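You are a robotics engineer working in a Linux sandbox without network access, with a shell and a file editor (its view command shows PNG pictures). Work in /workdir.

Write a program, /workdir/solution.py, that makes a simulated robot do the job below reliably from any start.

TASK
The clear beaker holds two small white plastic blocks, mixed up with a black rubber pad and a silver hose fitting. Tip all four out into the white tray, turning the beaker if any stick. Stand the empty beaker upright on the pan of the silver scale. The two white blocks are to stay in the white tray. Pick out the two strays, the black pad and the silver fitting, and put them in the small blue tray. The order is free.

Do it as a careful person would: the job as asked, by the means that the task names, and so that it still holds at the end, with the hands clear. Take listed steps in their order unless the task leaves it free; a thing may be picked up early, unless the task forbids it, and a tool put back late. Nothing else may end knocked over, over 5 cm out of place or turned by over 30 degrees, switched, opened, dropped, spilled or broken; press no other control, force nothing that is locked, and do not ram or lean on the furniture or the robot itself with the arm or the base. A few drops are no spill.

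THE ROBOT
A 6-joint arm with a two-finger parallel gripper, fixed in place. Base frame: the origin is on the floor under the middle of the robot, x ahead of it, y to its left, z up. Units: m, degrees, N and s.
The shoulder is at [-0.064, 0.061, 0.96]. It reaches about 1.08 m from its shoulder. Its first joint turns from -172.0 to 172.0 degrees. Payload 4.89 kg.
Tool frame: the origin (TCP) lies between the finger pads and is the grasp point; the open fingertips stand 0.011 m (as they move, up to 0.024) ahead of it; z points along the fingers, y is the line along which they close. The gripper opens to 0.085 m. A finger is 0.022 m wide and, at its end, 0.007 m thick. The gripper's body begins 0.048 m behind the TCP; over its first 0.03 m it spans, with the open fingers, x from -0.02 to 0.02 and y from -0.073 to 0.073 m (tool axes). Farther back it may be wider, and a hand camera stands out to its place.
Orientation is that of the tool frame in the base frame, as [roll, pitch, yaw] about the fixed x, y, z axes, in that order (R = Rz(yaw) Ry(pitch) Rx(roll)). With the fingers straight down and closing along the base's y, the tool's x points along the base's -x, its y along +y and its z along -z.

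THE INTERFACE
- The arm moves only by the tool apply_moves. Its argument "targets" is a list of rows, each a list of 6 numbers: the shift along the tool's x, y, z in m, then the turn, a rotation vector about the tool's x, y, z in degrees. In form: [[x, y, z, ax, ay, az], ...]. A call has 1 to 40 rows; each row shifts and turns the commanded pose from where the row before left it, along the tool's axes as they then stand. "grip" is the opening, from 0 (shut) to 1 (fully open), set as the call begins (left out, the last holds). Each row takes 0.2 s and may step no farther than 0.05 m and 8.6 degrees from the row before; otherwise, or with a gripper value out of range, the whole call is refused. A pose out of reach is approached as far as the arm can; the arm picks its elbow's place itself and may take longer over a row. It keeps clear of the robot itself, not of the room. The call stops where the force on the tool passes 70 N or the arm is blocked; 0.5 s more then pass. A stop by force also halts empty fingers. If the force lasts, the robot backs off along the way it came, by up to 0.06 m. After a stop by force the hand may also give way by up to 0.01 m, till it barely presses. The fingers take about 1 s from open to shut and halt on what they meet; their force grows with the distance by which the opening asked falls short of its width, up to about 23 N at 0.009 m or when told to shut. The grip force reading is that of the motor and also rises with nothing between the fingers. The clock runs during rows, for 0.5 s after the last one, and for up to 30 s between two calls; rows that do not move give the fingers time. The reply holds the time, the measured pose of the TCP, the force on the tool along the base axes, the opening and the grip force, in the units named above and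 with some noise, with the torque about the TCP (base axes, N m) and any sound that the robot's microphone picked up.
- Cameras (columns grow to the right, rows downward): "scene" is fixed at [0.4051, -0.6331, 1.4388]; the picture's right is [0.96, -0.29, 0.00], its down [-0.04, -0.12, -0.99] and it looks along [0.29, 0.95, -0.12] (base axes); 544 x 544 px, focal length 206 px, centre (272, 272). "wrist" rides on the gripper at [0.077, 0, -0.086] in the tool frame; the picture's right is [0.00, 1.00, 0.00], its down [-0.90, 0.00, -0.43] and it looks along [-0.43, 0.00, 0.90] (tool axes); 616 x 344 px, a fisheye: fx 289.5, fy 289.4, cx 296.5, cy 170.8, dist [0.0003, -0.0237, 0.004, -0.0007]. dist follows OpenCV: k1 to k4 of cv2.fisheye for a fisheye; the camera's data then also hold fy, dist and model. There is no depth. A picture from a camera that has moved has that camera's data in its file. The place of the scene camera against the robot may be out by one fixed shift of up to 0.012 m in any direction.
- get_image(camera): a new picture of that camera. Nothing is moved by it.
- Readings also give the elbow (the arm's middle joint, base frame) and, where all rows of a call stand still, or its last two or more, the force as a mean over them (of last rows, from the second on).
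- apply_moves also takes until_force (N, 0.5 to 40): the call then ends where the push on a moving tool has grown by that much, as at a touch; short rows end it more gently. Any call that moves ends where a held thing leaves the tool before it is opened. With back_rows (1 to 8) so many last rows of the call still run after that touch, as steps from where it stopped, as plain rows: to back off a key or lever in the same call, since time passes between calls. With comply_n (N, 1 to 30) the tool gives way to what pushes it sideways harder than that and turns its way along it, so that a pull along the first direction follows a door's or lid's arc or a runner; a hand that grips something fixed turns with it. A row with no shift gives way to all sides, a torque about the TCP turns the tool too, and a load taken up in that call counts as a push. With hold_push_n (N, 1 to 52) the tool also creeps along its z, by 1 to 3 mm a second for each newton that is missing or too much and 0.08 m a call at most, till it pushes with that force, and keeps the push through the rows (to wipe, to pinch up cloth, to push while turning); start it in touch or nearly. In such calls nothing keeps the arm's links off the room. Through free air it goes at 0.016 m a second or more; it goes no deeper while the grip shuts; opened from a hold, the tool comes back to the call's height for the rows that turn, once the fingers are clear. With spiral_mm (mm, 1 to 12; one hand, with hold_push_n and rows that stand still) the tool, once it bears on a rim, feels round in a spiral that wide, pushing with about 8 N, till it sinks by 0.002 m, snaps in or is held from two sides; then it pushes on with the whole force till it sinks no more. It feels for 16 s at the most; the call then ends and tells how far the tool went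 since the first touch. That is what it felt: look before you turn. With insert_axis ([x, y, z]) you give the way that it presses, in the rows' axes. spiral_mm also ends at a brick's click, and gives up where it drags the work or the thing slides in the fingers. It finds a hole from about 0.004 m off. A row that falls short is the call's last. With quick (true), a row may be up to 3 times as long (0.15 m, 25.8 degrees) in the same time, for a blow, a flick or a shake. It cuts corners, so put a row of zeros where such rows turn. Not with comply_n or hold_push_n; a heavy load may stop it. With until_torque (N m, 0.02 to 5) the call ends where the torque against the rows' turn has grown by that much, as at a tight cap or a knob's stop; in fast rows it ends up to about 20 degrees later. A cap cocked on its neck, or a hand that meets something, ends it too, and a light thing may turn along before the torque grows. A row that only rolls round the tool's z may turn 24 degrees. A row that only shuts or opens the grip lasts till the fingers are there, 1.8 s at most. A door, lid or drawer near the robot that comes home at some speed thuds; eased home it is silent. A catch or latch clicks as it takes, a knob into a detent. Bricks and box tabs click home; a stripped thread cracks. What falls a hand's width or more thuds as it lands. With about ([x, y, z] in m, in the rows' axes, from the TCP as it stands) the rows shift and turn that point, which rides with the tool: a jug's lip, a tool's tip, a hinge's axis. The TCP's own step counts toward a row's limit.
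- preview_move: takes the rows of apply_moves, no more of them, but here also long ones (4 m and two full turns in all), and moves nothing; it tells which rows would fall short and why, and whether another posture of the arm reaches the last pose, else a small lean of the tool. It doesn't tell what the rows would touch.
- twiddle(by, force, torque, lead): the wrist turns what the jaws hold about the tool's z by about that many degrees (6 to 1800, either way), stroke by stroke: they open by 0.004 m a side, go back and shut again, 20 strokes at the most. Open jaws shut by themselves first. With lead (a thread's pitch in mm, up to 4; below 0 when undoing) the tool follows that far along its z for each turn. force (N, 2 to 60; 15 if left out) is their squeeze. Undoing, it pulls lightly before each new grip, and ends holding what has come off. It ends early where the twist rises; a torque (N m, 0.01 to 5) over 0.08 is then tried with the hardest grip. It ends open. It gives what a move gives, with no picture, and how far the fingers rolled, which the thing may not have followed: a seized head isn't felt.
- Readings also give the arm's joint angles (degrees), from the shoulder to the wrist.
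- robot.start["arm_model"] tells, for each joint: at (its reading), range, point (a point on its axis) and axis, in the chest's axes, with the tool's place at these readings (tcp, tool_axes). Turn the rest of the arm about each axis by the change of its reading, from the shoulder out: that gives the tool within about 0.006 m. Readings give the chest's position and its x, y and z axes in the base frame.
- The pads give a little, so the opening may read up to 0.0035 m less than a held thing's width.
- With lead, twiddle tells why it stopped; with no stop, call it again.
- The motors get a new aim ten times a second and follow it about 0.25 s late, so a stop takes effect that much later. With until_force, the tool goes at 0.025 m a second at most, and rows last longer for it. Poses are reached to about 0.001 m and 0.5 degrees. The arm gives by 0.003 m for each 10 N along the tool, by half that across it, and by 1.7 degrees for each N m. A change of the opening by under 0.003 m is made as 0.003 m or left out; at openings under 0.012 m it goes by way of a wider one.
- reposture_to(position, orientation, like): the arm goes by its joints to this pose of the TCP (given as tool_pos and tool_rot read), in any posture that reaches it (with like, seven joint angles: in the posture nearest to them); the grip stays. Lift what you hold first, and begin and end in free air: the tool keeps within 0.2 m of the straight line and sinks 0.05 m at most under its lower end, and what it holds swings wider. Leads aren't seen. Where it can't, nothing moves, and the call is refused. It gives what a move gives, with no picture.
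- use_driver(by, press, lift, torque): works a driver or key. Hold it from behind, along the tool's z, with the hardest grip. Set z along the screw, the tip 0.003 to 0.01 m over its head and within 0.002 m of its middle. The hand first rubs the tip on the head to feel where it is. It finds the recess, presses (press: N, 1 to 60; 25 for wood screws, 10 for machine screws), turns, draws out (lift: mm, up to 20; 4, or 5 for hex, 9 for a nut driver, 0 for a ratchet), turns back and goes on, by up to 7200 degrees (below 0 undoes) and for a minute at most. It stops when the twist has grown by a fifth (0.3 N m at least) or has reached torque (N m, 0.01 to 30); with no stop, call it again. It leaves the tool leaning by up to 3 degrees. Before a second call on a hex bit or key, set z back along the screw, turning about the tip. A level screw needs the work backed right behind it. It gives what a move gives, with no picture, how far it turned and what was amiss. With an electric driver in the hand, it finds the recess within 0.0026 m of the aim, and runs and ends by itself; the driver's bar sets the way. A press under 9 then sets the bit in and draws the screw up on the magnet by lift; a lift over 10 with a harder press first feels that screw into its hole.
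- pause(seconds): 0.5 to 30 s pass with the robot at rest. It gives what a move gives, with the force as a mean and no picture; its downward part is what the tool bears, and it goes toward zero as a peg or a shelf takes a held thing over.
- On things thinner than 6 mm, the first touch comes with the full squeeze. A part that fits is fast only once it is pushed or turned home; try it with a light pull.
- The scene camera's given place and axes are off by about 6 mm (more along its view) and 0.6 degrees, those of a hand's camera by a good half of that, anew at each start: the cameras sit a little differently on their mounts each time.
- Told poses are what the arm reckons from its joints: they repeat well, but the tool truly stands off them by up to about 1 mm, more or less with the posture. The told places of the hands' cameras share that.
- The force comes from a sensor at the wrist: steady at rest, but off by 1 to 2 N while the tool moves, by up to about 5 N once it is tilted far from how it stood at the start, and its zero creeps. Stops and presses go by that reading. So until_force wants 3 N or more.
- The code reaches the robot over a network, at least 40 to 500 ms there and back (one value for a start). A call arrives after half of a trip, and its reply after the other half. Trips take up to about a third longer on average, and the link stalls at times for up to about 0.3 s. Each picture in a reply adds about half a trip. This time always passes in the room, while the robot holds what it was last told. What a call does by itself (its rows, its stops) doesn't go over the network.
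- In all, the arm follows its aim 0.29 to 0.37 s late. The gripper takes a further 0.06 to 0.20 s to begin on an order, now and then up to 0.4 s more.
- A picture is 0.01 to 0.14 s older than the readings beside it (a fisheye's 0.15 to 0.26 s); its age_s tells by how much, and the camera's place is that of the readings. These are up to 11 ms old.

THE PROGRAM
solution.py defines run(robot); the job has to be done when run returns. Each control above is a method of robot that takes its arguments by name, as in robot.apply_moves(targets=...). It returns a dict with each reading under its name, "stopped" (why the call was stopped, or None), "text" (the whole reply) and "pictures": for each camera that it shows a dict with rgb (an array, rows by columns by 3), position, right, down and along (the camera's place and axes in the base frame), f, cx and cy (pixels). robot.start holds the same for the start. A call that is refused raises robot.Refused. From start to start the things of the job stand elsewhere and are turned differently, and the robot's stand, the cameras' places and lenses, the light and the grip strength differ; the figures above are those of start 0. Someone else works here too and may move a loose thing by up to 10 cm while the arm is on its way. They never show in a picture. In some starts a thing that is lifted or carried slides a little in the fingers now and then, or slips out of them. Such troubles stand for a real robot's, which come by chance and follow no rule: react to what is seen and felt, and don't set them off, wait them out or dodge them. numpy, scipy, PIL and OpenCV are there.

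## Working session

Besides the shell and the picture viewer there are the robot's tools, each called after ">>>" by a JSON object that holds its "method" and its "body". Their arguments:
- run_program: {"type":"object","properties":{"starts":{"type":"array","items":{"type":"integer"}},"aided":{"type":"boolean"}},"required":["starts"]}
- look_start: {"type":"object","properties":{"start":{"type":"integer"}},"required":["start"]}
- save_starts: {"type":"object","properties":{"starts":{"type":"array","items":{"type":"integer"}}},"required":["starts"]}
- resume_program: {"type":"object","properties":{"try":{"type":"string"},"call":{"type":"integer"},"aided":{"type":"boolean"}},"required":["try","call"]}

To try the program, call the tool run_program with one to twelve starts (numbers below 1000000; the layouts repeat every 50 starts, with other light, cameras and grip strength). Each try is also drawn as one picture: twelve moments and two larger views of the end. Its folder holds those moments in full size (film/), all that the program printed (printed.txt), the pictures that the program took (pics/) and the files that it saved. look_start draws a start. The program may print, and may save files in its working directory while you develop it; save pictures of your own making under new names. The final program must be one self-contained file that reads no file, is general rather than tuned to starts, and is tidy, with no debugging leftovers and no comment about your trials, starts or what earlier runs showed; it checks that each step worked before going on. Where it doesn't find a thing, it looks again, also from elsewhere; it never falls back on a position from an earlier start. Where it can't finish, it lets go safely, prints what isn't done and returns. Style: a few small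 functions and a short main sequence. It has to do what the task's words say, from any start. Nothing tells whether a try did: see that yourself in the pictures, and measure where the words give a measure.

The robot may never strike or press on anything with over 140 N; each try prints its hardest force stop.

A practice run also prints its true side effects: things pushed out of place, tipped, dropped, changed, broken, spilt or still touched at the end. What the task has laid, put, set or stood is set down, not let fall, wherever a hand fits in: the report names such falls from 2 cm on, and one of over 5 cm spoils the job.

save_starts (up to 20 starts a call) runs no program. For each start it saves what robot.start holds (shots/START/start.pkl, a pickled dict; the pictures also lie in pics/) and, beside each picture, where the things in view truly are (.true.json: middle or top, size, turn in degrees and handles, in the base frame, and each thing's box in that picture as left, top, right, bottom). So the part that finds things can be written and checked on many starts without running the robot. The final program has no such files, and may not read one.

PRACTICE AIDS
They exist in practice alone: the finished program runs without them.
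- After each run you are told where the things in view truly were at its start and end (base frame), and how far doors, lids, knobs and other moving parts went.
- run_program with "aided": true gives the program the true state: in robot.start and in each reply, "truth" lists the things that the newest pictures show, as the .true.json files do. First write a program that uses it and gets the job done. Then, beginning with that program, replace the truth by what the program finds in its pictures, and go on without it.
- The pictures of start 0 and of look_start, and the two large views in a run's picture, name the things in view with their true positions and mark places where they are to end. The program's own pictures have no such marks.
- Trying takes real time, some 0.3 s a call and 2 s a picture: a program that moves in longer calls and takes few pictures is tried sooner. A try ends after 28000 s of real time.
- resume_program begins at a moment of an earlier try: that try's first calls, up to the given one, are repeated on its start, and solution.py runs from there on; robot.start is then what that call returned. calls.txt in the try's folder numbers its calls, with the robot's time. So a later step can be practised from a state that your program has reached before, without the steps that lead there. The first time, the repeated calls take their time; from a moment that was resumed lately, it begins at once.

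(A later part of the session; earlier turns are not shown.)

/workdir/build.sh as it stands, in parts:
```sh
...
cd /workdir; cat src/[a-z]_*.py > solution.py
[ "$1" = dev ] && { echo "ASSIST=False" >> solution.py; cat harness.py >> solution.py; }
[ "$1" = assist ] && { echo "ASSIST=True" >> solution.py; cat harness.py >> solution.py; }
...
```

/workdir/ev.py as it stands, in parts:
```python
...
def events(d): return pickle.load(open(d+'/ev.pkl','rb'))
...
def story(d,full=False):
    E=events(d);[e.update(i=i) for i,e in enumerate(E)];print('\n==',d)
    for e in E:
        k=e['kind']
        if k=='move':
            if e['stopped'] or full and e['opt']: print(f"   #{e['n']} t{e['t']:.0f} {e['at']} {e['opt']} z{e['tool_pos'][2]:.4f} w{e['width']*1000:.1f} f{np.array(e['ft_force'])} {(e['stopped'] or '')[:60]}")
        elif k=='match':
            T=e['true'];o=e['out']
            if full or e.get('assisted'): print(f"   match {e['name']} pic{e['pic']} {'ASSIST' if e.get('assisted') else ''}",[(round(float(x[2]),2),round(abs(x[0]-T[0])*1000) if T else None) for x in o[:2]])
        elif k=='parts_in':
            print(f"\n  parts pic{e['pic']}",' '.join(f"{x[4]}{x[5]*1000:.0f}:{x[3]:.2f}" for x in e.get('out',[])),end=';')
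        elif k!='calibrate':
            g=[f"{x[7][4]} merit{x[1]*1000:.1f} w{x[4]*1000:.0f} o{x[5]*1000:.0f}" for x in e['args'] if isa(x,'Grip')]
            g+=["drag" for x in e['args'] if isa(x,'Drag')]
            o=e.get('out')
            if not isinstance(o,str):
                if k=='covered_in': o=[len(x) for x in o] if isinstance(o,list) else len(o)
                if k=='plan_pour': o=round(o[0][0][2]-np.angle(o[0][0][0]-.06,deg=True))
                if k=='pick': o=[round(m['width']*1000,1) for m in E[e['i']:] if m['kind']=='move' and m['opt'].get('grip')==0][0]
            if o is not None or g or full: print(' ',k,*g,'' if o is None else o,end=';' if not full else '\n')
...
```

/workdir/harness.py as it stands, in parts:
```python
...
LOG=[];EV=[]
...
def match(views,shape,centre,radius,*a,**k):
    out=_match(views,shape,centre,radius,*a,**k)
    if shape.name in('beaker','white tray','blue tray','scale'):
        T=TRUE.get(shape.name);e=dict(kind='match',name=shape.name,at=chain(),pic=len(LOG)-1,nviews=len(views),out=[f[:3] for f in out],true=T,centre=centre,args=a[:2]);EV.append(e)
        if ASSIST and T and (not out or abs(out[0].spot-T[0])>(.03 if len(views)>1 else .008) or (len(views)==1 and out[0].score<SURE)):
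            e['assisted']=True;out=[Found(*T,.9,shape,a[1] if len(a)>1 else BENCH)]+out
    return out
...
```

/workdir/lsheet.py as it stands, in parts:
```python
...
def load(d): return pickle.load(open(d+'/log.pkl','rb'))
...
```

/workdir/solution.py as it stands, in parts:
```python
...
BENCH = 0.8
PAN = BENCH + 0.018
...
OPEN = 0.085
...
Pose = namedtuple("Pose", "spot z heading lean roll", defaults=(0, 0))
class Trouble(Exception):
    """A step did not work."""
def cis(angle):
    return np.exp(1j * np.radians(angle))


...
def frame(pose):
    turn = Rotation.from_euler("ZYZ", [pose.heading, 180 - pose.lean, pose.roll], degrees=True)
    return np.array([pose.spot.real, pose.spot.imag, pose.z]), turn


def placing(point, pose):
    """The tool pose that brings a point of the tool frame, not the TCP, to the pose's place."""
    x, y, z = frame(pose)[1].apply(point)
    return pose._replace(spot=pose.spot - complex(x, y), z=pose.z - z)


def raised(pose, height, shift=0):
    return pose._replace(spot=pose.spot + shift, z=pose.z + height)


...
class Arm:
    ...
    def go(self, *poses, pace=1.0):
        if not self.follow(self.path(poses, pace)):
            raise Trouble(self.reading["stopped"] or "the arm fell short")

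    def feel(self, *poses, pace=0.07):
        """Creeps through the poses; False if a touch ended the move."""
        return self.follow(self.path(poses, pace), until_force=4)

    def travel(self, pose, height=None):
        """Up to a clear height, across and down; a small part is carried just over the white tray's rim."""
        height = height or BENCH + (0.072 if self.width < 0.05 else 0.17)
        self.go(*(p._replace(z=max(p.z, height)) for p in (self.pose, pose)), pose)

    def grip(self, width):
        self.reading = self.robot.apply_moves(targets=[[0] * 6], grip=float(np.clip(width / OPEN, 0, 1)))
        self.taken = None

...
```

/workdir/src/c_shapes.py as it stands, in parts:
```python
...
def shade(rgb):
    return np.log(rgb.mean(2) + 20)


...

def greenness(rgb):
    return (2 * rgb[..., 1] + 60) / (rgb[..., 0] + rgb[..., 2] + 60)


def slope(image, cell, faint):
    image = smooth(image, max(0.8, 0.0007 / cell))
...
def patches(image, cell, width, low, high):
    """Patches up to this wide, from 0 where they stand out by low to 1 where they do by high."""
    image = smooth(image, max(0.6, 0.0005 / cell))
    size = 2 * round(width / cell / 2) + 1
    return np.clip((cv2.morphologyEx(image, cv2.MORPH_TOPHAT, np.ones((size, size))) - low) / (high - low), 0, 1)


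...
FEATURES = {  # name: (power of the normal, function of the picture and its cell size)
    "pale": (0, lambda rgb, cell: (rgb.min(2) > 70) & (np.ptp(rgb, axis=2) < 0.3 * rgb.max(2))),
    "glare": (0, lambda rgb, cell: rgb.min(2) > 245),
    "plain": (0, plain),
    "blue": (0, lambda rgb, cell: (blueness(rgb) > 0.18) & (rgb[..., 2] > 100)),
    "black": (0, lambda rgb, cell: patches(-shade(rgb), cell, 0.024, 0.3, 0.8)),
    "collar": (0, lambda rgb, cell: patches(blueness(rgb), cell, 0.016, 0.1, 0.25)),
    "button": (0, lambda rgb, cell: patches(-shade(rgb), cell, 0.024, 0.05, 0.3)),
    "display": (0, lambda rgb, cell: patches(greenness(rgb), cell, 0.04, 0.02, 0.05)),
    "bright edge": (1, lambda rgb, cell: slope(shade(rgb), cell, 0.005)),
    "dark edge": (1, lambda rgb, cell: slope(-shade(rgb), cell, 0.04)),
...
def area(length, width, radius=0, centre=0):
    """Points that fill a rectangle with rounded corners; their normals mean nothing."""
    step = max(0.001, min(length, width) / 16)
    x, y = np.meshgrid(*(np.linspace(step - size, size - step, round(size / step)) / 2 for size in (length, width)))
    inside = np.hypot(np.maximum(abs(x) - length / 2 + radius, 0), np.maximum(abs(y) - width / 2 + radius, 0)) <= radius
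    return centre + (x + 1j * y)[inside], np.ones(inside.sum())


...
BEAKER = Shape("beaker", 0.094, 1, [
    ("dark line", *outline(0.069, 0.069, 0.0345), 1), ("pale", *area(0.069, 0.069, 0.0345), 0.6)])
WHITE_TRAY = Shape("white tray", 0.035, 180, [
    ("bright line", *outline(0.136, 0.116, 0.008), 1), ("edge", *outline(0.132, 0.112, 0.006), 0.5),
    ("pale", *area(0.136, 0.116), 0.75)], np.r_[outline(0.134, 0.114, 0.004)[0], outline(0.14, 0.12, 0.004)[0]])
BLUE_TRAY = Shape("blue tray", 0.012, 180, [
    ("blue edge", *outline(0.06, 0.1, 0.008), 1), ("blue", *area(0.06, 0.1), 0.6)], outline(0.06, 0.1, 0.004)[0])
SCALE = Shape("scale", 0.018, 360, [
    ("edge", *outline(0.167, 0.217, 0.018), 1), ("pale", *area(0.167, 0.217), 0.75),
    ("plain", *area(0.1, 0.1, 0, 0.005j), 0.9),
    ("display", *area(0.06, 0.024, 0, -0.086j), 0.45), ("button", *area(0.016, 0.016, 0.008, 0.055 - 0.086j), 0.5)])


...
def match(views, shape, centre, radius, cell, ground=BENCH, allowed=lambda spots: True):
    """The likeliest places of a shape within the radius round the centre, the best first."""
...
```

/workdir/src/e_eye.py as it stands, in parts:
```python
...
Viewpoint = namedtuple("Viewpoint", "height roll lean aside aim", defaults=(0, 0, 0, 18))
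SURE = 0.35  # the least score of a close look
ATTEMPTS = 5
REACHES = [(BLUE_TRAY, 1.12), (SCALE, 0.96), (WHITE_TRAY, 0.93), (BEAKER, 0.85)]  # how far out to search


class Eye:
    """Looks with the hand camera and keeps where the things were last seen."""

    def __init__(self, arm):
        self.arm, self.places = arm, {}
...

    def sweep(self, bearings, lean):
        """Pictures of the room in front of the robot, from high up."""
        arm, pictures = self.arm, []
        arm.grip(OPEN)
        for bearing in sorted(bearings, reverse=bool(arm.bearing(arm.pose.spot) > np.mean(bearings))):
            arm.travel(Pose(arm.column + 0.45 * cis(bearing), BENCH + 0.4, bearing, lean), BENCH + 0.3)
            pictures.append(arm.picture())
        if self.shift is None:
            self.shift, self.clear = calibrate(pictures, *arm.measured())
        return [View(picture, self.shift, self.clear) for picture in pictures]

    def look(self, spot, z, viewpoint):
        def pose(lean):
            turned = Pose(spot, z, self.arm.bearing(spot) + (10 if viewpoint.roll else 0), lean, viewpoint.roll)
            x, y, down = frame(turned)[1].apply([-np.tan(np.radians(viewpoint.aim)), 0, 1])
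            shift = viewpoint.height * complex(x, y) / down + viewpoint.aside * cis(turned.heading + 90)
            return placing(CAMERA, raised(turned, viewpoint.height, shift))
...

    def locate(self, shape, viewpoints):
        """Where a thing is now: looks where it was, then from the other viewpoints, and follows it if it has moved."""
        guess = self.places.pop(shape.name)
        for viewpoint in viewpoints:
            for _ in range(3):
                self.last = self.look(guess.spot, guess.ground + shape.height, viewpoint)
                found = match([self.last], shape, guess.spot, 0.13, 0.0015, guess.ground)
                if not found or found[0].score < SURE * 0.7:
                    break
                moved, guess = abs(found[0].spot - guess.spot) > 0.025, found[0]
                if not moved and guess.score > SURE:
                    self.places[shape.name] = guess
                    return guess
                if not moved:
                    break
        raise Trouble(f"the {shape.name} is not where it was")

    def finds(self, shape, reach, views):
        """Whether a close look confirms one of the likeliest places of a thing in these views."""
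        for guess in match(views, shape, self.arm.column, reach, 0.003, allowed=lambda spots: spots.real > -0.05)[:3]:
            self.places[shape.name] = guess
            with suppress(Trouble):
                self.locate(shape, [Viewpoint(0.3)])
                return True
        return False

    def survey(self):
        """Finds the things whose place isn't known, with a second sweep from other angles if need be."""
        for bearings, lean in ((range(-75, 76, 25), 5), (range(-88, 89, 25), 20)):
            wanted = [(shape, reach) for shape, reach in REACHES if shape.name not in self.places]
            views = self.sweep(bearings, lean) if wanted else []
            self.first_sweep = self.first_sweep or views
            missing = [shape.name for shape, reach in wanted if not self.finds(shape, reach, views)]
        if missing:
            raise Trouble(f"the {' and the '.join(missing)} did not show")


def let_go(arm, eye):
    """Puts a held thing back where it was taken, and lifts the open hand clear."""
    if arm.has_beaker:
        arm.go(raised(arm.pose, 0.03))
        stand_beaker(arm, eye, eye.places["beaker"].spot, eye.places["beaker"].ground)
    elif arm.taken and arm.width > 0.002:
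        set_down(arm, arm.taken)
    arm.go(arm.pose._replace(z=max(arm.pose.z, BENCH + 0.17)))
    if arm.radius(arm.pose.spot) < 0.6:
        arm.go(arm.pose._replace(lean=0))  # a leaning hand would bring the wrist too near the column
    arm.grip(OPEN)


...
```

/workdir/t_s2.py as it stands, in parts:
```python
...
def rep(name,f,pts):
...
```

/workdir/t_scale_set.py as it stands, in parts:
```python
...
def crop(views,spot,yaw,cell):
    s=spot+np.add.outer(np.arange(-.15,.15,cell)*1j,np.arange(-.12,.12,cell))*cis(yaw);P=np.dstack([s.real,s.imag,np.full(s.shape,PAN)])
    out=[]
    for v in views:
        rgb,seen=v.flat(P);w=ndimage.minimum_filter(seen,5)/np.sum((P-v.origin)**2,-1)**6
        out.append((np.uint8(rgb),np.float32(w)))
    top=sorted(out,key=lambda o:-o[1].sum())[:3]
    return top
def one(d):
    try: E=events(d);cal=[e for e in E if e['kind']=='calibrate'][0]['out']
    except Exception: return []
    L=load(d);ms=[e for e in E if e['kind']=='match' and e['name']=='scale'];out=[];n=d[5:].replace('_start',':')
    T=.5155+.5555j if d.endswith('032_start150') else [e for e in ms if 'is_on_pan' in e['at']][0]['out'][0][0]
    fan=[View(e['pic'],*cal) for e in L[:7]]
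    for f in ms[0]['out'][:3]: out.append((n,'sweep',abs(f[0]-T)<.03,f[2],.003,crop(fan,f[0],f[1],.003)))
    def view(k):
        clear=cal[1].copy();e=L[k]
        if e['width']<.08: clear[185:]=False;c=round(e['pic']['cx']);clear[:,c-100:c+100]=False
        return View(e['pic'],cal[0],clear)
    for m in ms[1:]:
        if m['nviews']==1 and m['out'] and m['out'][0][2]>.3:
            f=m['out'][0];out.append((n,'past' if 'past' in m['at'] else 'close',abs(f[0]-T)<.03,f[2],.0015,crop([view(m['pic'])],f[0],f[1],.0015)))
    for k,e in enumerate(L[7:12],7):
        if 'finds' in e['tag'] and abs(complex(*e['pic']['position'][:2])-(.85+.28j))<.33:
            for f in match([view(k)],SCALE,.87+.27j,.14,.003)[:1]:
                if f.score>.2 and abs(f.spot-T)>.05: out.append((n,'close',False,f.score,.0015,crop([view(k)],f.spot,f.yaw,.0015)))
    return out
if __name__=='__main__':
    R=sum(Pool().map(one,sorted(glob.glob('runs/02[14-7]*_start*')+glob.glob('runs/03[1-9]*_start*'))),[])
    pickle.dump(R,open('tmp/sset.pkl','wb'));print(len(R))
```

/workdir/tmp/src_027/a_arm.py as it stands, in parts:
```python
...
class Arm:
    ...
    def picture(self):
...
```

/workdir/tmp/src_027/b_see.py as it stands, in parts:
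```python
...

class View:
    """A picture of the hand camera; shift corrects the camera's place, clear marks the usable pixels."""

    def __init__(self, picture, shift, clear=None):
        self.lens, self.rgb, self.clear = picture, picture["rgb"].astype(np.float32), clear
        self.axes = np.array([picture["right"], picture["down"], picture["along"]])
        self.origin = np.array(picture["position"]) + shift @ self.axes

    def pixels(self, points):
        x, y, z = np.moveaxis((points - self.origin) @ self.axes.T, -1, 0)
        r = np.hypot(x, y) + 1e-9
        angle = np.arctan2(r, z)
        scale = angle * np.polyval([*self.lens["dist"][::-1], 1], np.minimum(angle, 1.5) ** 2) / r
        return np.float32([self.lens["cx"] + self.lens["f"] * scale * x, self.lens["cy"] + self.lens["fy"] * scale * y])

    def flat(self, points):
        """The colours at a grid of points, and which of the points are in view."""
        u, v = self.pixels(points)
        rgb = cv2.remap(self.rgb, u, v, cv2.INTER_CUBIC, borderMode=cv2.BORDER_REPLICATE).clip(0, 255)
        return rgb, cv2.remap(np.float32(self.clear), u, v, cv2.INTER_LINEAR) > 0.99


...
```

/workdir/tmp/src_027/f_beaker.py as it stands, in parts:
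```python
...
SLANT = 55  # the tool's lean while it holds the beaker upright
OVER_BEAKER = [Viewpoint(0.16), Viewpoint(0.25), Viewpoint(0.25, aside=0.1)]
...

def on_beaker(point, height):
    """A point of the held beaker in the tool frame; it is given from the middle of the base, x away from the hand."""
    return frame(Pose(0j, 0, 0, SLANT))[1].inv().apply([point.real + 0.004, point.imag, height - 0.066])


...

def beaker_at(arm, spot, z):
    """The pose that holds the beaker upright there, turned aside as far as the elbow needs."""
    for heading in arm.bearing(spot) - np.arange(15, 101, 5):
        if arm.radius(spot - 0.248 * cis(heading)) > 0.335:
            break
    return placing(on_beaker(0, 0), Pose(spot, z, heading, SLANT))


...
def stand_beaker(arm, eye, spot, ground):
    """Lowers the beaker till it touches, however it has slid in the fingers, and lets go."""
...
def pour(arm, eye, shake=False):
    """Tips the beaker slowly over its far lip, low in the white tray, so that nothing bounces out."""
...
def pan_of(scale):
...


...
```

View /workdir/tmp/a.jpg

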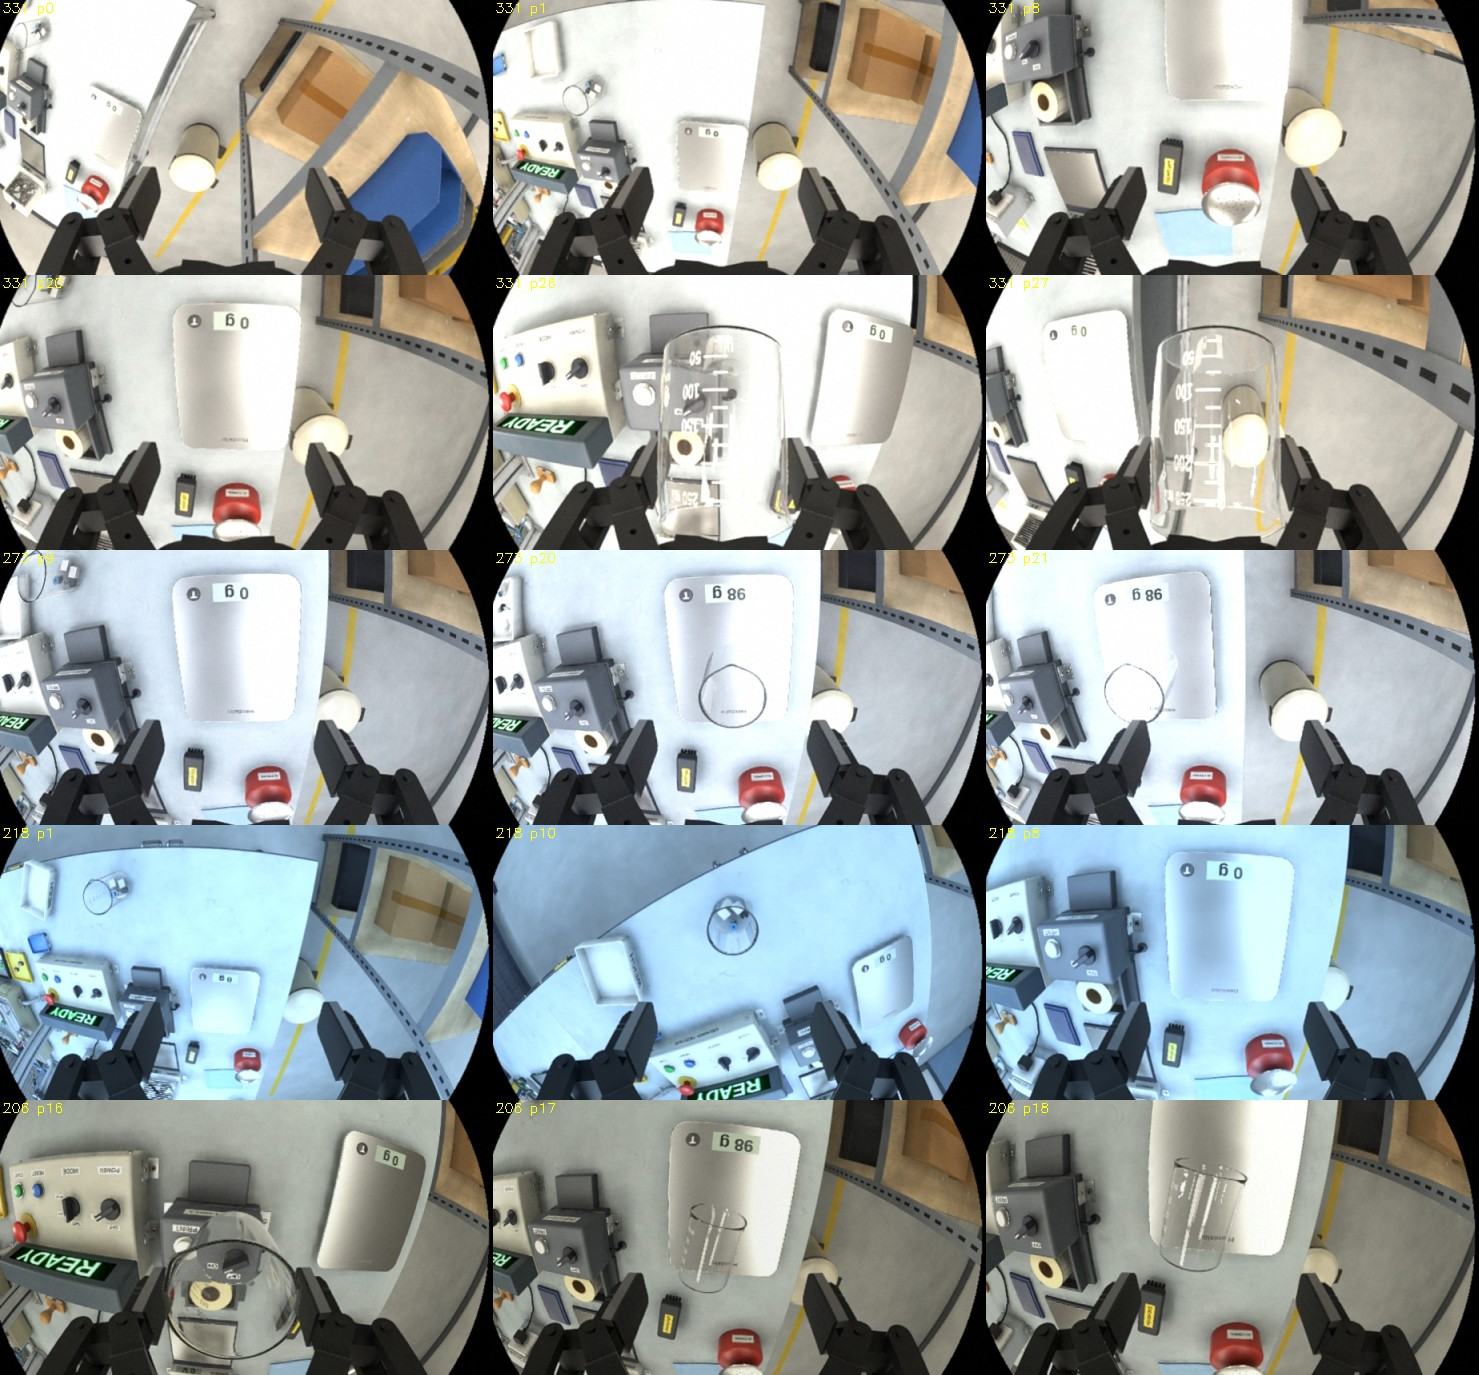

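```bash
cd /workdir && cp -r src tmp/src_041
python - <<'E'
p='src/b_see.py';s=open(p).read()
s=s.replace('''class View:
''','''def balanced(rgb):
    """The picture without its colour cast; what is overexposed stays white."""
    usable = rgb[(rgb.min(2) > 50) & (rgb.max(2) < 250)]
    neutral = rgb / np.median(usable / usable.mean(1, keepdims=True), 0)
    return np.where(rgb < 250, neutral, neutral.max(2, keepdims=True))


class View:
''')
s=s.replace('picture, picture["rgb"].astype(np.float32), clear','picture, balanced(np.float32(picture["rgb"])), clear')
s=s.replace('borderMode=cv2.BORDER_REPLICATE).clip(0, 255)','borderMode=cv2.BORDER_REPLICATE).clip(0)')
open(p,'w').write(s)
s=open('t_scale_set.py').read()
s=s.replace("""T=.5155+.5555j if d.endswith('032_start150') else [e""","""T={'150':.5155+.5555j,'331':.556+.518j,'218':.581+.564j,'273':.6+.501j}.get(d[-3:]) or [e""")
s=s.replace("""    for f in ms[0]['out'][:3]: out""","""    Y=-45 if T.imag>0 else [e for e in ms if 'is_on_pan' in e['at']][0]['out'][0][1]
    for f in [f for f in ms[0]['out'][:4] if abs(f[0]-T)>.03]+([f for f in ms[0]['out'] if abs(f[0]-T)<.03] or [(T,Y,0)])[:1]: out""")
s=s.replace("""        if m['nviews']==1 and m['out'] and m['out'][0][2]>.3:
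""","""        if m['nviews']==1 and abs(m['centre']-T)<.03 and not(m['out'] and abs(m['out'][0][0]-T)<.12 and m['out'][0][2]>.3) and '041' in d: out.append((n,'past' if 'past' in m['at'] else 'close',True,0,.0015,crop([view(m['pic'])],T,Y,.0015)))
        elif m['nviews']==1 and m['out'] and m['out'][0][2]>.13:
""")
s=s.replace("out.append((np.uint8(rgb),","out.append((np.float16(rgb),").replace("glob.glob('runs/03[1-9]*_start*')","glob.glob('runs/03[12]*_start*')+glob.glob('runs/041*_start*')")
open('t_scale_set.py','w').write(s)
E
python t_scale_set.py && python - <<'E'
from t_s2 import *
def show(name,f,pts):
    v=rep(name,f,pts);print('      glare:',*[f'{x:.2f}' for x,r in zip(v,R) if r[2] and r[0][4:] in('331','273')])
for n,pts in(('display',area(.06,.024,0,-.086j)),('button',area(.016,.016,.008,.055-.086j)),('button',area(.03,.016,0,.012-.086j)),('button',area(.022,.016,0,.014-.086j)),('pale',area(.167,.217)),('plain',area(.1,.1,0,.005j))): show(n,FEATURES[n][1],pts[0])
m=[np.float32(r[5][0][0]).mean(2) for r in R if r[2] and r[1]=='close'];m=np.mean([x/np.median(x) for x in m],0)
for y in(-.094,-.09,-.086,-.082,-.078): print(y,*[int(10*m[round((y+.15)/.0015),round((x+.12)/.0015)]) for x in np.arange(-.033,.036,.003)])
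E
```

```text
694
display  sweep+ 0.04/0.23/0.75  close+ 0.02/0.31/0.84  past+ 0.04/0.45/0.95  sweep- 0.58/0.84/0.99  close- 0.75/0.82/0.82
      glare: 0.13 0.22 0.25 0.05 0.06 0.04 0.24 0.38 0.11 0.86 0.04 0.25 0.22 0.04 0.02 0.04
button  sweep+ 0.59/0.71/0.79  close+ 0.74/0.77/0.81  past+ 0.52/0.57/0.86  sweep- 0.69/0.86/0.91  close- 0.65/0.97/1.00
      glare: 0.74 0.83 0.85 0.84 0.86 0.83 0.84 0.84 0.83 0.92 0.72 0.82 0.78 0.92 0.82 0.81
button  sweep+ 0.24/0.33/0.40  close+ 0.29/0.33/0.43  past+ 0.25/0.29/0.36  sweep- 0.16/0.56/0.75  close- 0.53/0.58/0.58
      glare: 0.24 0.35 0.35 0.45 0.44 0.45 0.44 0.44 0.45 0.56 0.24 0.33 0.34 0.25 0.33 0.32
button  sweep+ 0.30/0.37/0.48  close+ 0.36/0.41/0.45  past+ 0.30/0.33/0.43  sweep- 0.17/0.64/0.79  close- 0.47/0.52/0.52
      glare: 0.31 0.44 0.41 0.44 0.43 0.45 0.45 0.45 0.45 0.57 0.30 0.44 0.41 0.33 0.45 0.43
pale  sweep+ 1.00/1.00/1.00  close+ 0.97/0.99/1.00  past+ 0.75/0.76/0.79  sweep- 0.84/0.90/0.96  close- 0.85/0.89/0.89
      glare: 1.00 1.00 0.79 1.00 0.99 1.00 1.00 1.00 1.00 0.99 1.00 1.00 0.81 0.81 1.00 1.00
plain  sweep+ 0.92/0.94/0.98  close+ 0.91/1.00/1.00  past+ 0.98/1.00/1.00  sweep- 0.18/0.31/0.68  close- 0.08/0.09/0.09
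      glare: 0.95 1.00 1.00 1.00 1.00 1.00 1.00 1.00 1.00 1.00 0.98 1.00 1.00 1.00 1.00 1.00
-0.094 12 12 11 11 11 11 11 10 10 10 10 10 10 9 8 7 7 9 10 10 10 8 7
-0.09 12 12 11 11 10 8 8 9 8 7 7 9 10 9 9 5 7 6 10 10 10 8 7
-0.086 12 12 11 11 10 9 7 7 7 7 9 7 9 9 7 6 10 6 10 10 10 8 7
-0.082 12 12 11 11 8 9 7 6 9 5 6 9 9 9 7 5 9 5 10 10 10 8 7
-0.078 12 12 11 11 9 8 7 7 7 6 7 7 10 10 10 9 10 9 10 10 10 8 7
```

```bash
cd /workdir && python - <<'E'
p='src/c_shapes.py';s=open(p).read()
s=s.replace('''    ("plain", *area(0.1, 0.1, 0, 0.005j), 0.9),
    ("display", *area(0.06, 0.024, 0, -0.086j), 0.45), ("button", *area(0.016, 0.016, 0.008, 0.055 - 0.086j), 0.5)])
''','''    ("plain", *area(0.1, 0.1, 0, 0.005j), 0.9), ("plain", *area(0.1, 0.1, 0, 0.005j), 0.9),
    ("mark", *area(0.026, 0.016, 0, 0.007 - 0.086j), 0.33),  # the display's digits
    ("blank", *area(0.008, 0.024, 0, 0.035 - 0.086j), 0.9),
    ("mark", *area(0.016, 0.016, 0.008, 0.055 - 0.086j), 0.6)])  # the tare button
'''.replace(''' ("plain", *area(0.1, 0.1, 0, 0.005j), 0.9),
''','\n'))
s=s.replace('''    "button": (0, lambda rgb, cell: patches(-shade(rgb), cell, 0.024, 0.05, 0.3)),
    "display": (0, lambda rgb, cell: patches(greenness(rgb), cell, 0.04, 0.02, 0.05)),
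''','''    "mark": (0, lambda rgb, cell: patches(-shade(rgb), cell, 0.024, 0.05, 0.3)),
    "blank": (0, lambda rgb, cell: 1 - patches(-shade(rgb), cell, 0.024, 0.05, 0.3)),
''')
s=s.replace('''def greenness(rgb):
    return (2 * rgb[..., 1] + 60) / (rgb[..., 0] + rgb[..., 2] + 60)


''','')
open(p,'w').write(s)
E
grep -n -A6 "^SCALE" src/c_shapes.py
cat > t_sw.py <<'E'
from ev import *
from multiprocessing import Pool
cv2.setNumThreads(1)
def one(n):
    d='runs/'+n.replace(':','_start');E=events(d);L=load(d);cal=[e for e in E if e['kind']=='calibrate'][0]['out'];fan=[View(e['pic'],*cal) for e in L[:7]];o=n
    for sh,reach in REACH:
        m=match(fan,sh,.06+0j,reach,.003,allowed=lambda s:s.real>-.05)
        o+=f"  {sh.name[:5]} ({m[0].spot.real:.2f},{m[0].spot.imag:.2f}) "+'/'.join(f'{f.score:.2f}' for f in m[:2])
    return o
REACH=[(BLUE_TRAY, 1.12), (SCALE, 0.96), (WHITE_TRAY, 0.93), (BEAKER, 0.85)]
print(*Pool().map(one,sys.argv[1:],1),sep='\n')
E
time python t_sw.py 041:331 041:273 041:218 041:206 041:314 041:229 041:332 041:263 032:150 031:135 027:122 026:59 024:29 032:157
```

```text
92:SCALE = Shape("scale", 0.018, 360, [
93-    ("edge", *outline(0.167, 0.217, 0.018), 1), ("pale", *area(0.167, 0.217), 0.75),
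94-    ("plain", *area(0.1, 0.1, 0, 0.005j), 0.9),
95-    ("mark", *area(0.026, 0.016, 0, 0.007 - 0.086j), 0.33),  # the display's digits
96-    ("blank", *area(0.008, 0.024, 0, 0.035 - 0.086j), 0.9),
97-    ("mark", *area(0.016, 0.016, 0.008, 0.055 - 0.086j), 0.6)])  # the tare button
98-
041:331  blue  (0.88,-0.19) 0.94/0.27  scale (0.55,0.52) 0.68/0.29  white (0.68,-0.01) 0.47/0.11  beake (0.64,0.18) 0.64/0.31
041:273  blue  (0.98,-0.05) 0.85/0.24  scale (0.60,0.50) 0.62/0.29  white (0.82,0.08) 0.41/0.10  beake (0.68,0.20) 0.70/0.30
041:218  blue  (0.89,0.05) 0.91/0.02  scale (0.58,0.56) 0.83/0.23  white (0.73,-0.03) 0.54/0.10  beake (0.56,0.17) 0.74/0.33
041:206  blue  (0.76,-0.08) 0.95/0.03  scale (0.51,0.55) 0.76/0.21  white (0.56,0.15) 0.74/0.11  beake (0.44,0.31) 0.67/0.31
041:314  blue  (1.00,-0.29) 0.92/0.02  scale (0.54,0.51) 0.76/0.22  white (0.78,0.05) 0.39/0.09  beake (0.57,0.27) 0.76/0.30
041:229  blue  (0.97,-0.22) 0.92/0.04  scale (0.60,0.47) 0.64/0.25  white (0.78,-0.05) 0.39/0.07  beake (0.58,0.06) 0.76/0.31
041:332  blue  (0.88,-0.10) 0.89/0.03  scale (0.49,0.65) 0.78/0.20  white (0.64,0.05) 0.75/0.17  beake (0.52,0.15) 0.67/0.38
041:263  blue  (1.05,-0.23) 0.87/0.02  scale (0.64,0.57) 0.77/0.27  white (0.82,0.14) 0.40/0.10  beake (0.75,0.03) 0.70/0.28
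032:150  blue  (0.87,-0.01) 0.93/0.03  scale (0.52,0.55) 0.56/0.22  white (0.63,0.19) 0.41/0.09  beake (0.37,0.37) 0.67/0.28
031:135  blue  (0.98,-0.28) 0.82/0.04  scale (0.57,0.57) 0.66/0.29  white (0.73,0.05) 0.42/0.10  beake (0.58,0.12) 0.70/0.30
027:122  blue  (0.09,-0.80) 0.95/0.03  scale (0.82,-0.32) 0.83/0.27  white (0.21,-0.56) 0.68/0.13  beake (0.38,-0.30) 0.66/0.25
026:59  blue  (0.94,-0.24) 0.94/0.03  scale (0.64,0.50) 0.85/0.24  white (0.87,-0.06) 0.24/0.11  beake (0.75,0.08) 0.64/0.26
024:29  blue  (0.97,-0.22) 0.93/0.03  scale (0.60,0.47) 0.71/0.28  white (0.78,-0.05) 0.63/0.10  beake (0.58,0.06) 0.74/0.28
032:157  blue  (0.98,-0.28) 0.93/0.03  scale (0.56,0.53) 0.75/0.26  white (0.87,-0.16) 0.47/0.09  beake (0.74,0.16) 0.56/0.31
real	3m41.654s
user	7m11.577s
sys	0m2.200s
```

```bash
cd /workdir && python - <<'E'
p='src/e_eye.py';s=open(p).read()
s=s.replace('''SURE = 0.35  # the least score of a close look
ATTEMPTS = 5
REACHES = [(BLUE_TRAY, 1.12), (SCALE, 0.96), (WHITE_TRAY, 0.93), (BEAKER, 0.85)]  # how far out to search
''','''ATTEMPTS = 5

# How far out to search for each thing, the least score that is worth a close look, and the least score there.
Search = namedtuple("Search", "shape reach likely sure")
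SEARCHES = {search.shape.name: search for search in (
    Search(BLUE_TRAY, 1.12, 0.45, 0.55), Search(SCALE, 0.96, 0.35, 0.38),
    Search(WHITE_TRAY, 0.93, 0.17, 0.32), Search(BEAKER, 0.85, 0.41, 0.48))}
''')
s=s.replace('''    def sweep(self, bearings, lean):''','''    def sweep(self, bearings, height):''')
s=s.replace('''BENCH + 0.4, bearing, lean), BENCH + 0.3)''','''BENCH + height, bearing, 5), BENCH + 0.3)''')
a=s.index('    def locate(');b=s.index('def let_go')
s=s[:a]+'''    def locate(self, shape, viewpoints):
        """Where a thing is now: looks where it was, then from the other viewpoints, and follows it if it has moved."""
        guess = before = self.places.pop(shape.name)
        sure = SEARCHES[shape.name].sure
        for viewpoint in viewpoints:
            for _ in range(3):
                self.last = self.look(guess.spot, guess.ground + shape.height, viewpoint)
                found = match([self.last], shape, before.spot, 0.13, 0.0015, guess.ground)
                if not found or found[0].score < 0.7 * sure:
                    break
                moved, guess = abs(found[0].spot - guess.spot) > 0.025, found[0]
                if not moved and guess.score > sure:
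                    self.places[shape.name] = guess
                    return guess
                if not moved:
                    break
        raise Trouble(f"the {shape.name} is not where it was")

    def finds(self, search, views):
        """Whether a close look confirms one of the likely places of a thing in these views."""
        guesses = match(views, search.shape, self.arm.column, search.reach, 0.003, BENCH, lambda spots: spots.real > 0)
        for guess in (guess for guess in guesses if guess.score > search.likely):
            self.places[guess.shape.name] = guess
            with suppress(Trouble):
                self.locate(guess.shape, [Viewpoint(0.3), Viewpoint(0.24)])
                return True
        return False

    def survey(self):
        """Finds the things whose place isn't known, with a second sweep from other places if need be."""
        for bearings, height in ((range(-75, 76, 25), 0.4), (range(-63, 64, 18), 0.3)):
            wanted = [name for name in SEARCHES if name not in self.places]
            views = self.sweep(bearings, height) if wanted else []
            self.first_sweep = self.first_sweep or views
            missing = [name for name in wanted if not self.finds(SEARCHES[name], views)]
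        if missing:
            raise Trouble(f"the {' and the '.join(missing)} did not show")


'''+s[b:]
s=s.replace("BENCH, lambda spots: spots.real > 0)","BENCH, lambda s: s.real > -0.05)")
open(p,'w').write(s)
p='src/f_beaker.py';s=open(p).read()
s=s.replace('''def on_beaker(point, height):''','''def on_beaker(point, height, slant=SLANT):''').replace("frame(Pose(0j, 0, 0, SLANT))[1].inv()","frame(Pose(0j, 0, 0, slant))[1].inv()")
s=s.replace('''def beaker_at(arm, spot, z):''','''def beaker_at(arm, spot, z, slant=SLANT):''').replace("placing(on_beaker(0, 0), Pose(spot, z, heading, SLANT))","placing(on_beaker(0, 0, slant), Pose(spot, z, heading, slant))")
open(p,'w').write(s)
p='harness.py';s=open(p).read()
s=s.replace("out[0].score<SURE","out[0].score<.35")
open(p,'w').write(s)
E
./build.sh dev && cat >> solution.py <<'E'

def _exp(robot):
    arm=Arm(robot);eye=Eye(arm);eye.survey()
    eye.sweep(range(-63,64,18),.3)
    home=eye.places['beaker'].spot;pan=pan_of(eye.places['scale'])
    pour(arm,eye);stand_beaker(arm,eye,home,BENCH)
    for swing in (0,15,28,40,55):
        b=eye.locate(BEAKER,OVER_BEAKER);hold=beaker_at(arm,b.spot,BENCH,SLANT-swing)
        before=placing((0,0,.05),hold)
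        arm.go(Pose(b.spot-.05*cis(hold.heading),BENCH+.135,hold.heading,min(30,hold.lean)),before);arm.feel(hold,pace=.12);arm.grip(0)
        arm.go(raised(hold,.06),pace=.5)
        for tag,spot,z in(('home',home,BENCH),('pan',pan,PAN)):
            up=raised(beaker_at(arm,spot,z),.06)
            for lean in(55,25):
                arm.travel(up._replace(lean=lean),BENCH+(.23 if abs(arm.pose.spot-spot)>.1 else 0));arm.picture();LOG[-1]['tag']=f'swing {swing} {tag} {lean}'
        arm.travel(raised(hold,.03),BENCH+.23);arm.feel(raised(hold,-.02));arm.grip(OPEN)
        back=placing((0,0,.06),arm.pose);arm.go(back,raised(back,.08)._replace(lean=0))
_run=_exp
E
```

```text
1057 solution.py
```

>>> {"method": "run_program", "body": {"starts": [331,218,206,122]}}

```text
start 331: the program ran to its end; ended at 468 s after 206 calls; force stops 0; side effects: none; picture: runs/042_start331/film.png
truly, at the start (base frame, m): lab beaker middle [0.639, 0.18, 0.847], turned -72.0 degrees; weighing tray middle [0.675, -0.011, 0.817], turned -132.0 degrees; bench scale pan top [0.569, 0.531, 0.818], turned -45.0 degrees; weighing tray top [0.675, -0.011, 0.804], turned -132.0 degrees; spacer tray middle [0.881, -0.191, 0.807], turned 53.0 degrees; bench scale tare button middle [0.535, 0.419, 0.819], slid to -0.0 (shut 0.0, open 0.002); printer switch middle [0.743, 0.34, 0.895], turned to 60.0 degrees (shut 0.0, open 60.0); print button middle [0.779, 0.293, 0.89], slid to -0.0 (shut 0.0, open 0.004)
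truly, at the end (base frame, m): lab beaker middle [0.706, 0.155, 0.847], turned -68.0 degrees; weighing tray middle [0.675, -0.011, 0.817], turned -132.0 degrees; bench scale pan top [0.569, 0.531, 0.818], turned -45.0 degrees; guide block middle [0.707, -0.016, 0.809], turned -113.0 degrees; weighing tray top [0.675, -0.011, 0.804], turned -132.0 degrees; guide block middle [0.657, -0.028, 0.809], turned 32.0 degrees; spare clamp pad middle [0.694, -0.053, 0.816], turned -137.0 degrees; spacer tray middle [0.881, -0.191, 0.807], turned 53.0 degrees; hose fitting middle [0.68, -0.025, 0.811], turned -154.0 degrees; print button middle [0.779, 0.293, 0.89], slid to -0.0 (shut 0.0, open 0.004); tester power switch middle [0.836, 0.197, 0.864], turned to 60.0 degrees (shut 0.0, open 60.0); printer switch middle [0.743, 0.34, 0.895], turned to 60.0 degrees (shut 0.0, open 60.0); mode dial middle [0.884, 0.148, 0.864], turned to 0.0 degrees (shut 0.0, open 120.0); reset button middle [0.919, 0.078, 0.86], slid to -0.0 (shut 0.0, open 0.004); label roll middle [0.825, 0.38, 0.833], turned 135.0 degrees; start button middle [0.96, 0.037, 0.86], slid to -0.0 (shut 0.0, open 0.004)
truly, parts that move: bench scale tare button slides from 0 (shut) to 2 (open) mm: -0 at the start, -0 to -0 on the way, -0 at the end; printer switch turns from 0 (shut) to 60 (open) degrees: 60 at the start, 60 to 60 on the way, 60 at the end; print button slides from 0 (shut) to 4 (open) mm: -0 at the start, -0 to -0 on the way, -0 at the end; emergency stop button slides from 0 (shut) to 8 (open) mm: 0 at the start, 0 to 0 on the way, 0 at the end; tester power switch turns from 0 (shut) to 60 (open) degrees: 60 at the start, 60 to 60 on the way, 60 at the end; start button slides from 0 (shut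) to 4 (open) mm: -0 at the start, -0 to -0 on the way, -0 at the end; reset button slides from 0 (shut) to 4 (open) mm: -0 at the start, -0 to -0 on the way, -0 at the end; mode dial turns from 0 (shut) to 120 (open) degrees: 0 at the start, 0 to 0 on the way, 0 at the end

start 218: the program ran to its end; ended at 388 s after 203 calls; force stops 0; side effects: none; picture: runs/042_start218/film.png
truly, at the start (base frame, m): lab beaker middle [0.554, 0.17, 0.847], turned 62.0 degrees; weighing tray middle [0.735, -0.028, 0.817], turned 24.0 degrees; bench scale pan top [0.594, 0.577, 0.818], turned -45.0 degrees; weighing tray top [0.735, -0.028, 0.804], turned 24.0 degrees; spacer tray middle [0.894, 0.054, 0.807], turned 54.0 degrees; hose fitting middle [0.568, 0.179, 0.815], turned 62.0 degrees
truly, at the end (base frame, m): lab beaker middle [0.559, 0.165, 0.847], turned 55.0 degrees; weighing tray middle [0.735, -0.028, 0.817], turned 24.0 degrees; bench scale pan top [0.594, 0.577, 0.818], turned -45.0 degrees; weighing tray top [0.735, -0.028, 0.804], turned 24.0 degrees; spacer tray middle [0.894, 0.054, 0.807], turned 54.0 degrees; hose fitting middle [0.794, -0.028, 0.811], turned -158.0 degrees; tester power switch middle [0.8, 0.303, 0.864], turned to 60.0 degrees (shut 0.0, open 60.0); print button middle [0.743, 0.4, 0.89], slid to -0.0 (shut 0.0, open 0.004); mode dial middle [0.849, 0.255, 0.864], turned to 0.0 degrees (shut 0.0, open 120.0); printer switch middle [0.708, 0.446, 0.895], turned to 60.0 degrees (shut 0.0, open 60.0); bench scale tare button middle [0.559, 0.465, 0.819], slid to -0.0 (shut 0.0, open 0.002); reset button middle [0.884, 0.184, 0.86], slid to -0.0 (shut 0.0, open 0.004); start button middle [0.925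, 0.143, 0.86], slid to -0.0 (shut 0.0, open 0.004); emergency stop button middle [0.965, 0.194, 0.878], slid to 0.0 (shut 0.0, open 0.008); label roll middle [0.79, 0.486, 0.833], turned 135.0 degrees; bench scale middle [0.581, 0.564, 0.809], turned -45.0 degrees
truly, parts that move: emergency stop button slides from 0 (shut) to 8 (open) mm: 0 at the start, 0 to 0 on the way, 0 at the end; mode dial turns from 0 (shut) to 120 (open) degrees: 0 at the start, 0 to 0 on the way, 0 at the end; tester power switch turns from 0 (shut) to 60 (open) degrees: 60 at the start, 60 to 60 on the way, 60 at the end; start button slides from 0 (shut) to 4 (open) mm: -0 at the start, -0 to -0 on the way, -0 at the end; reset button slides from 0 (shut) to 4 (open) mm: -0 at the start, -0 to -0 on the way, -0 at the end; print button slides from 0 (shut) to 4 (open) mm: -0 at the start, -0 to -0 on the way, -0 at the end; printer switch turns from 0 (shut) to 60 (open) degrees: 60 at the start, 60 to 60 on the way, 60 at the end; alcohol dispenser dish slides from 0 (shut) to 12 (open) mm: -0 at the start, -0 to -0 on the way, -0 at the end

start 206: the program ran to its end; ended at 389 s after 203 calls; force stops 0; side effects: none; picture: runs/042_start206/film.png
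truly, at the start (base frame, m): lab beaker middle [0.436, 0.311, 0.847], turned 44.0 degrees; weighing tray middle [0.561, 0.15, 0.817], turned 157.0 degrees; bench scale pan top [0.525, 0.568, 0.818], turned -45.0 degrees; weighing tray top [0.561, 0.15, 0.804], turned 157.0 degrees; spacer tray middle [0.768, -0.078, 0.807], turned -76.0 degrees; parts bin middle [-0.092, 0.785, 1.093], turned 135.0 degrees
truly, at the end (base frame, m): lab beaker middle [0.439, 0.311, 0.847], turned 44.0 degrees; weighing tray middle [0.561, 0.15, 0.817], turned 157.0 degrees; bench scale pan top [0.525, 0.568, 0.818], turned -45.0 degrees; guide block middle [0.527, 0.127, 0.809], turned -113.0 degrees; weighing tray top [0.561, 0.15, 0.804], turned 157.0 degrees; guide block middle [0.546, 0.189, 0.809], turned -8.0 degrees; spare clamp pad middle [0.541, 0.165, 0.809], turned -108.0 degrees; spacer tray middle [0.768, -0.078, 0.807], turned -76.0 degrees; bench scale tare button middle [0.491, 0.455, 0.819], slid to -0.0 (shut 0.0, open 0.002); printer switch middle [0.708, 0.446, 0.895], turned to 60.0 degrees (shut 0.0, open 60.0); bench scale middle [0.513, 0.555, 0.809], turned -45.0 degrees; print button middle [0.743, 0.4, 0.89], slid to -0.0 (shut 0.0, open 0.004); tester power switch middle [0.8, 0.303, 0.864], turned to 60.0 degrees (shut 0.0, open 60.0); label roll middle [0.79, 0.486, 0.833], turned 135.0 degrees
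truly, parts that move: bench scale tare button slides from 0 (shut) to 2 (open) mm: -0 at the start, -0 to -0 on the way, -0 at the end; emergency stop button slides from 0 (shut) to 8 (open) mm: 0 at the start, 0 to 0 on the way, 0 at the end; tester power switch turns from 0 (shut) to 60 (open) degrees: 60 at the start, 60 to 60 on the way, 60 at the end; start button slides from 0 (shut) to 4 (open) mm: -0 at the start, -0 to -0 on the way, -0 at the end; reset button slides from 0 (shut) to 4 (open) mm: -0 at the start, -0 to -0 on the way, -0 at the end; mode dial turns from 0 (shut) to 120 (open) degrees: 0 at the start, 0 to 0 on the way, 0 at the end; alcohol dispenser dish slides from 0 (shut) to 12 (open) mm: -0 at the start, -0 to -0 on the way, -0 at the end; printer switch turns from 0 (shut) to 60 (open) degrees: 60 at the start, 60 to 60 on the way, 60 at the end

start 122: the program ran to its end; ended at 491 s after 207 calls; force stops 0; side effects: none; picture: runs/042_start122/film.png
truly, at the start (base frame, m): lab beaker middle [0.383, -0.302, 0.847], turned 101.0 degrees; weighing tray middle [0.208, -0.562, 0.817], turned -163.0 degrees; bench scale pan top [0.831, -0.34, 0.818], turned -135.0 degrees; weighing tray top [0.208, -0.562, 0.804], turned -163.0 degrees; spacer tray middle [0.085, -0.811, 0.807], turned 125.0 degrees
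truly, at the end (base frame, m): lab beaker middle [0.497, -0.285, 0.847], turned 107.0 degrees; weighing tray middle [0.208, -0.562, 0.817], turned -163.0 degrees; bench scale pan top [0.831, -0.34, 0.818], turned -135.0 degrees; guide block middle [0.207, -0.563, 0.809], turned 101.0 degrees; weighing tray top [0.208, -0.562, 0.804], turned -163.0 degrees; guide block middle [0.271, -0.578, 0.809], turned -76.0 degrees; spare clamp pad middle [0.217, -0.565, 0.816], turned 13.0 degrees; spacer tray middle [0.085, -0.811, 0.807], turned 125.0 degrees; hose fitting middle [0.185, -0.556, 0.811], turned 36.0 degrees; print button middle [0.647, -0.496, 0.89], slid to -0.0 (shut 0.0, open 0.004); printer switch middle [0.694, -0.46, 0.895], turned to 60.0 degrees (shut 0.0, open 60.0); bench scale tare button middle [0.719, -0.305, 0.819], slid to -0.0 (shut 0.0, open 0.002); tester power switch middle [0.55, -0.553, 0.864], turned to 60.0 degrees (shut 0.0, open 60.0); mode dial middle [0.502, -0.601, 0.864], turned to 0.0 degrees (shut 0.0, open 120.0); bench scale middle [0.819, -0.327, 0.809], turned -135.0 degrees; reset button middle [0.431, -0.636, 0.86], slid to -0.0 (shut 0.0, open 0.004)
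truly, parts that move: tester power switch turns from 0 (shut) to 60 (open) degrees: 60 at the start, 60 to 60 on the way, 60 at the end; mode dial turns from 0 (shut) to 120 (open) degrees: 0 at the start, 0 to 0 on the way, 0 at the end; printer switch turns from 0 (shut) to 60 (open) degrees: 60 at the start, 60 to 60 on the way, 60 at the end; print button slides from 0 (shut) to 4 (open) mm: -0 at the start, -0 to -0 on the way, -0 at the end; bench scale tare button slides from 0 (shut) to 2 (open) mm: -0 at the start, -0 to -0 on the way, -0 at the end; reset button slides from 0 (shut) to 4 (open) mm: -0 at the start, -0 to -0 on the way, -0 at the end; emergency stop button slides from 0 (shut) to 8 (open) mm: 0 at the start, 0 to 0 on the way, 0 at the end; start button slides from 0 (shut) to 4 (open) mm: -0 at the start, -0 to -0 on the way, -0 at the end
```

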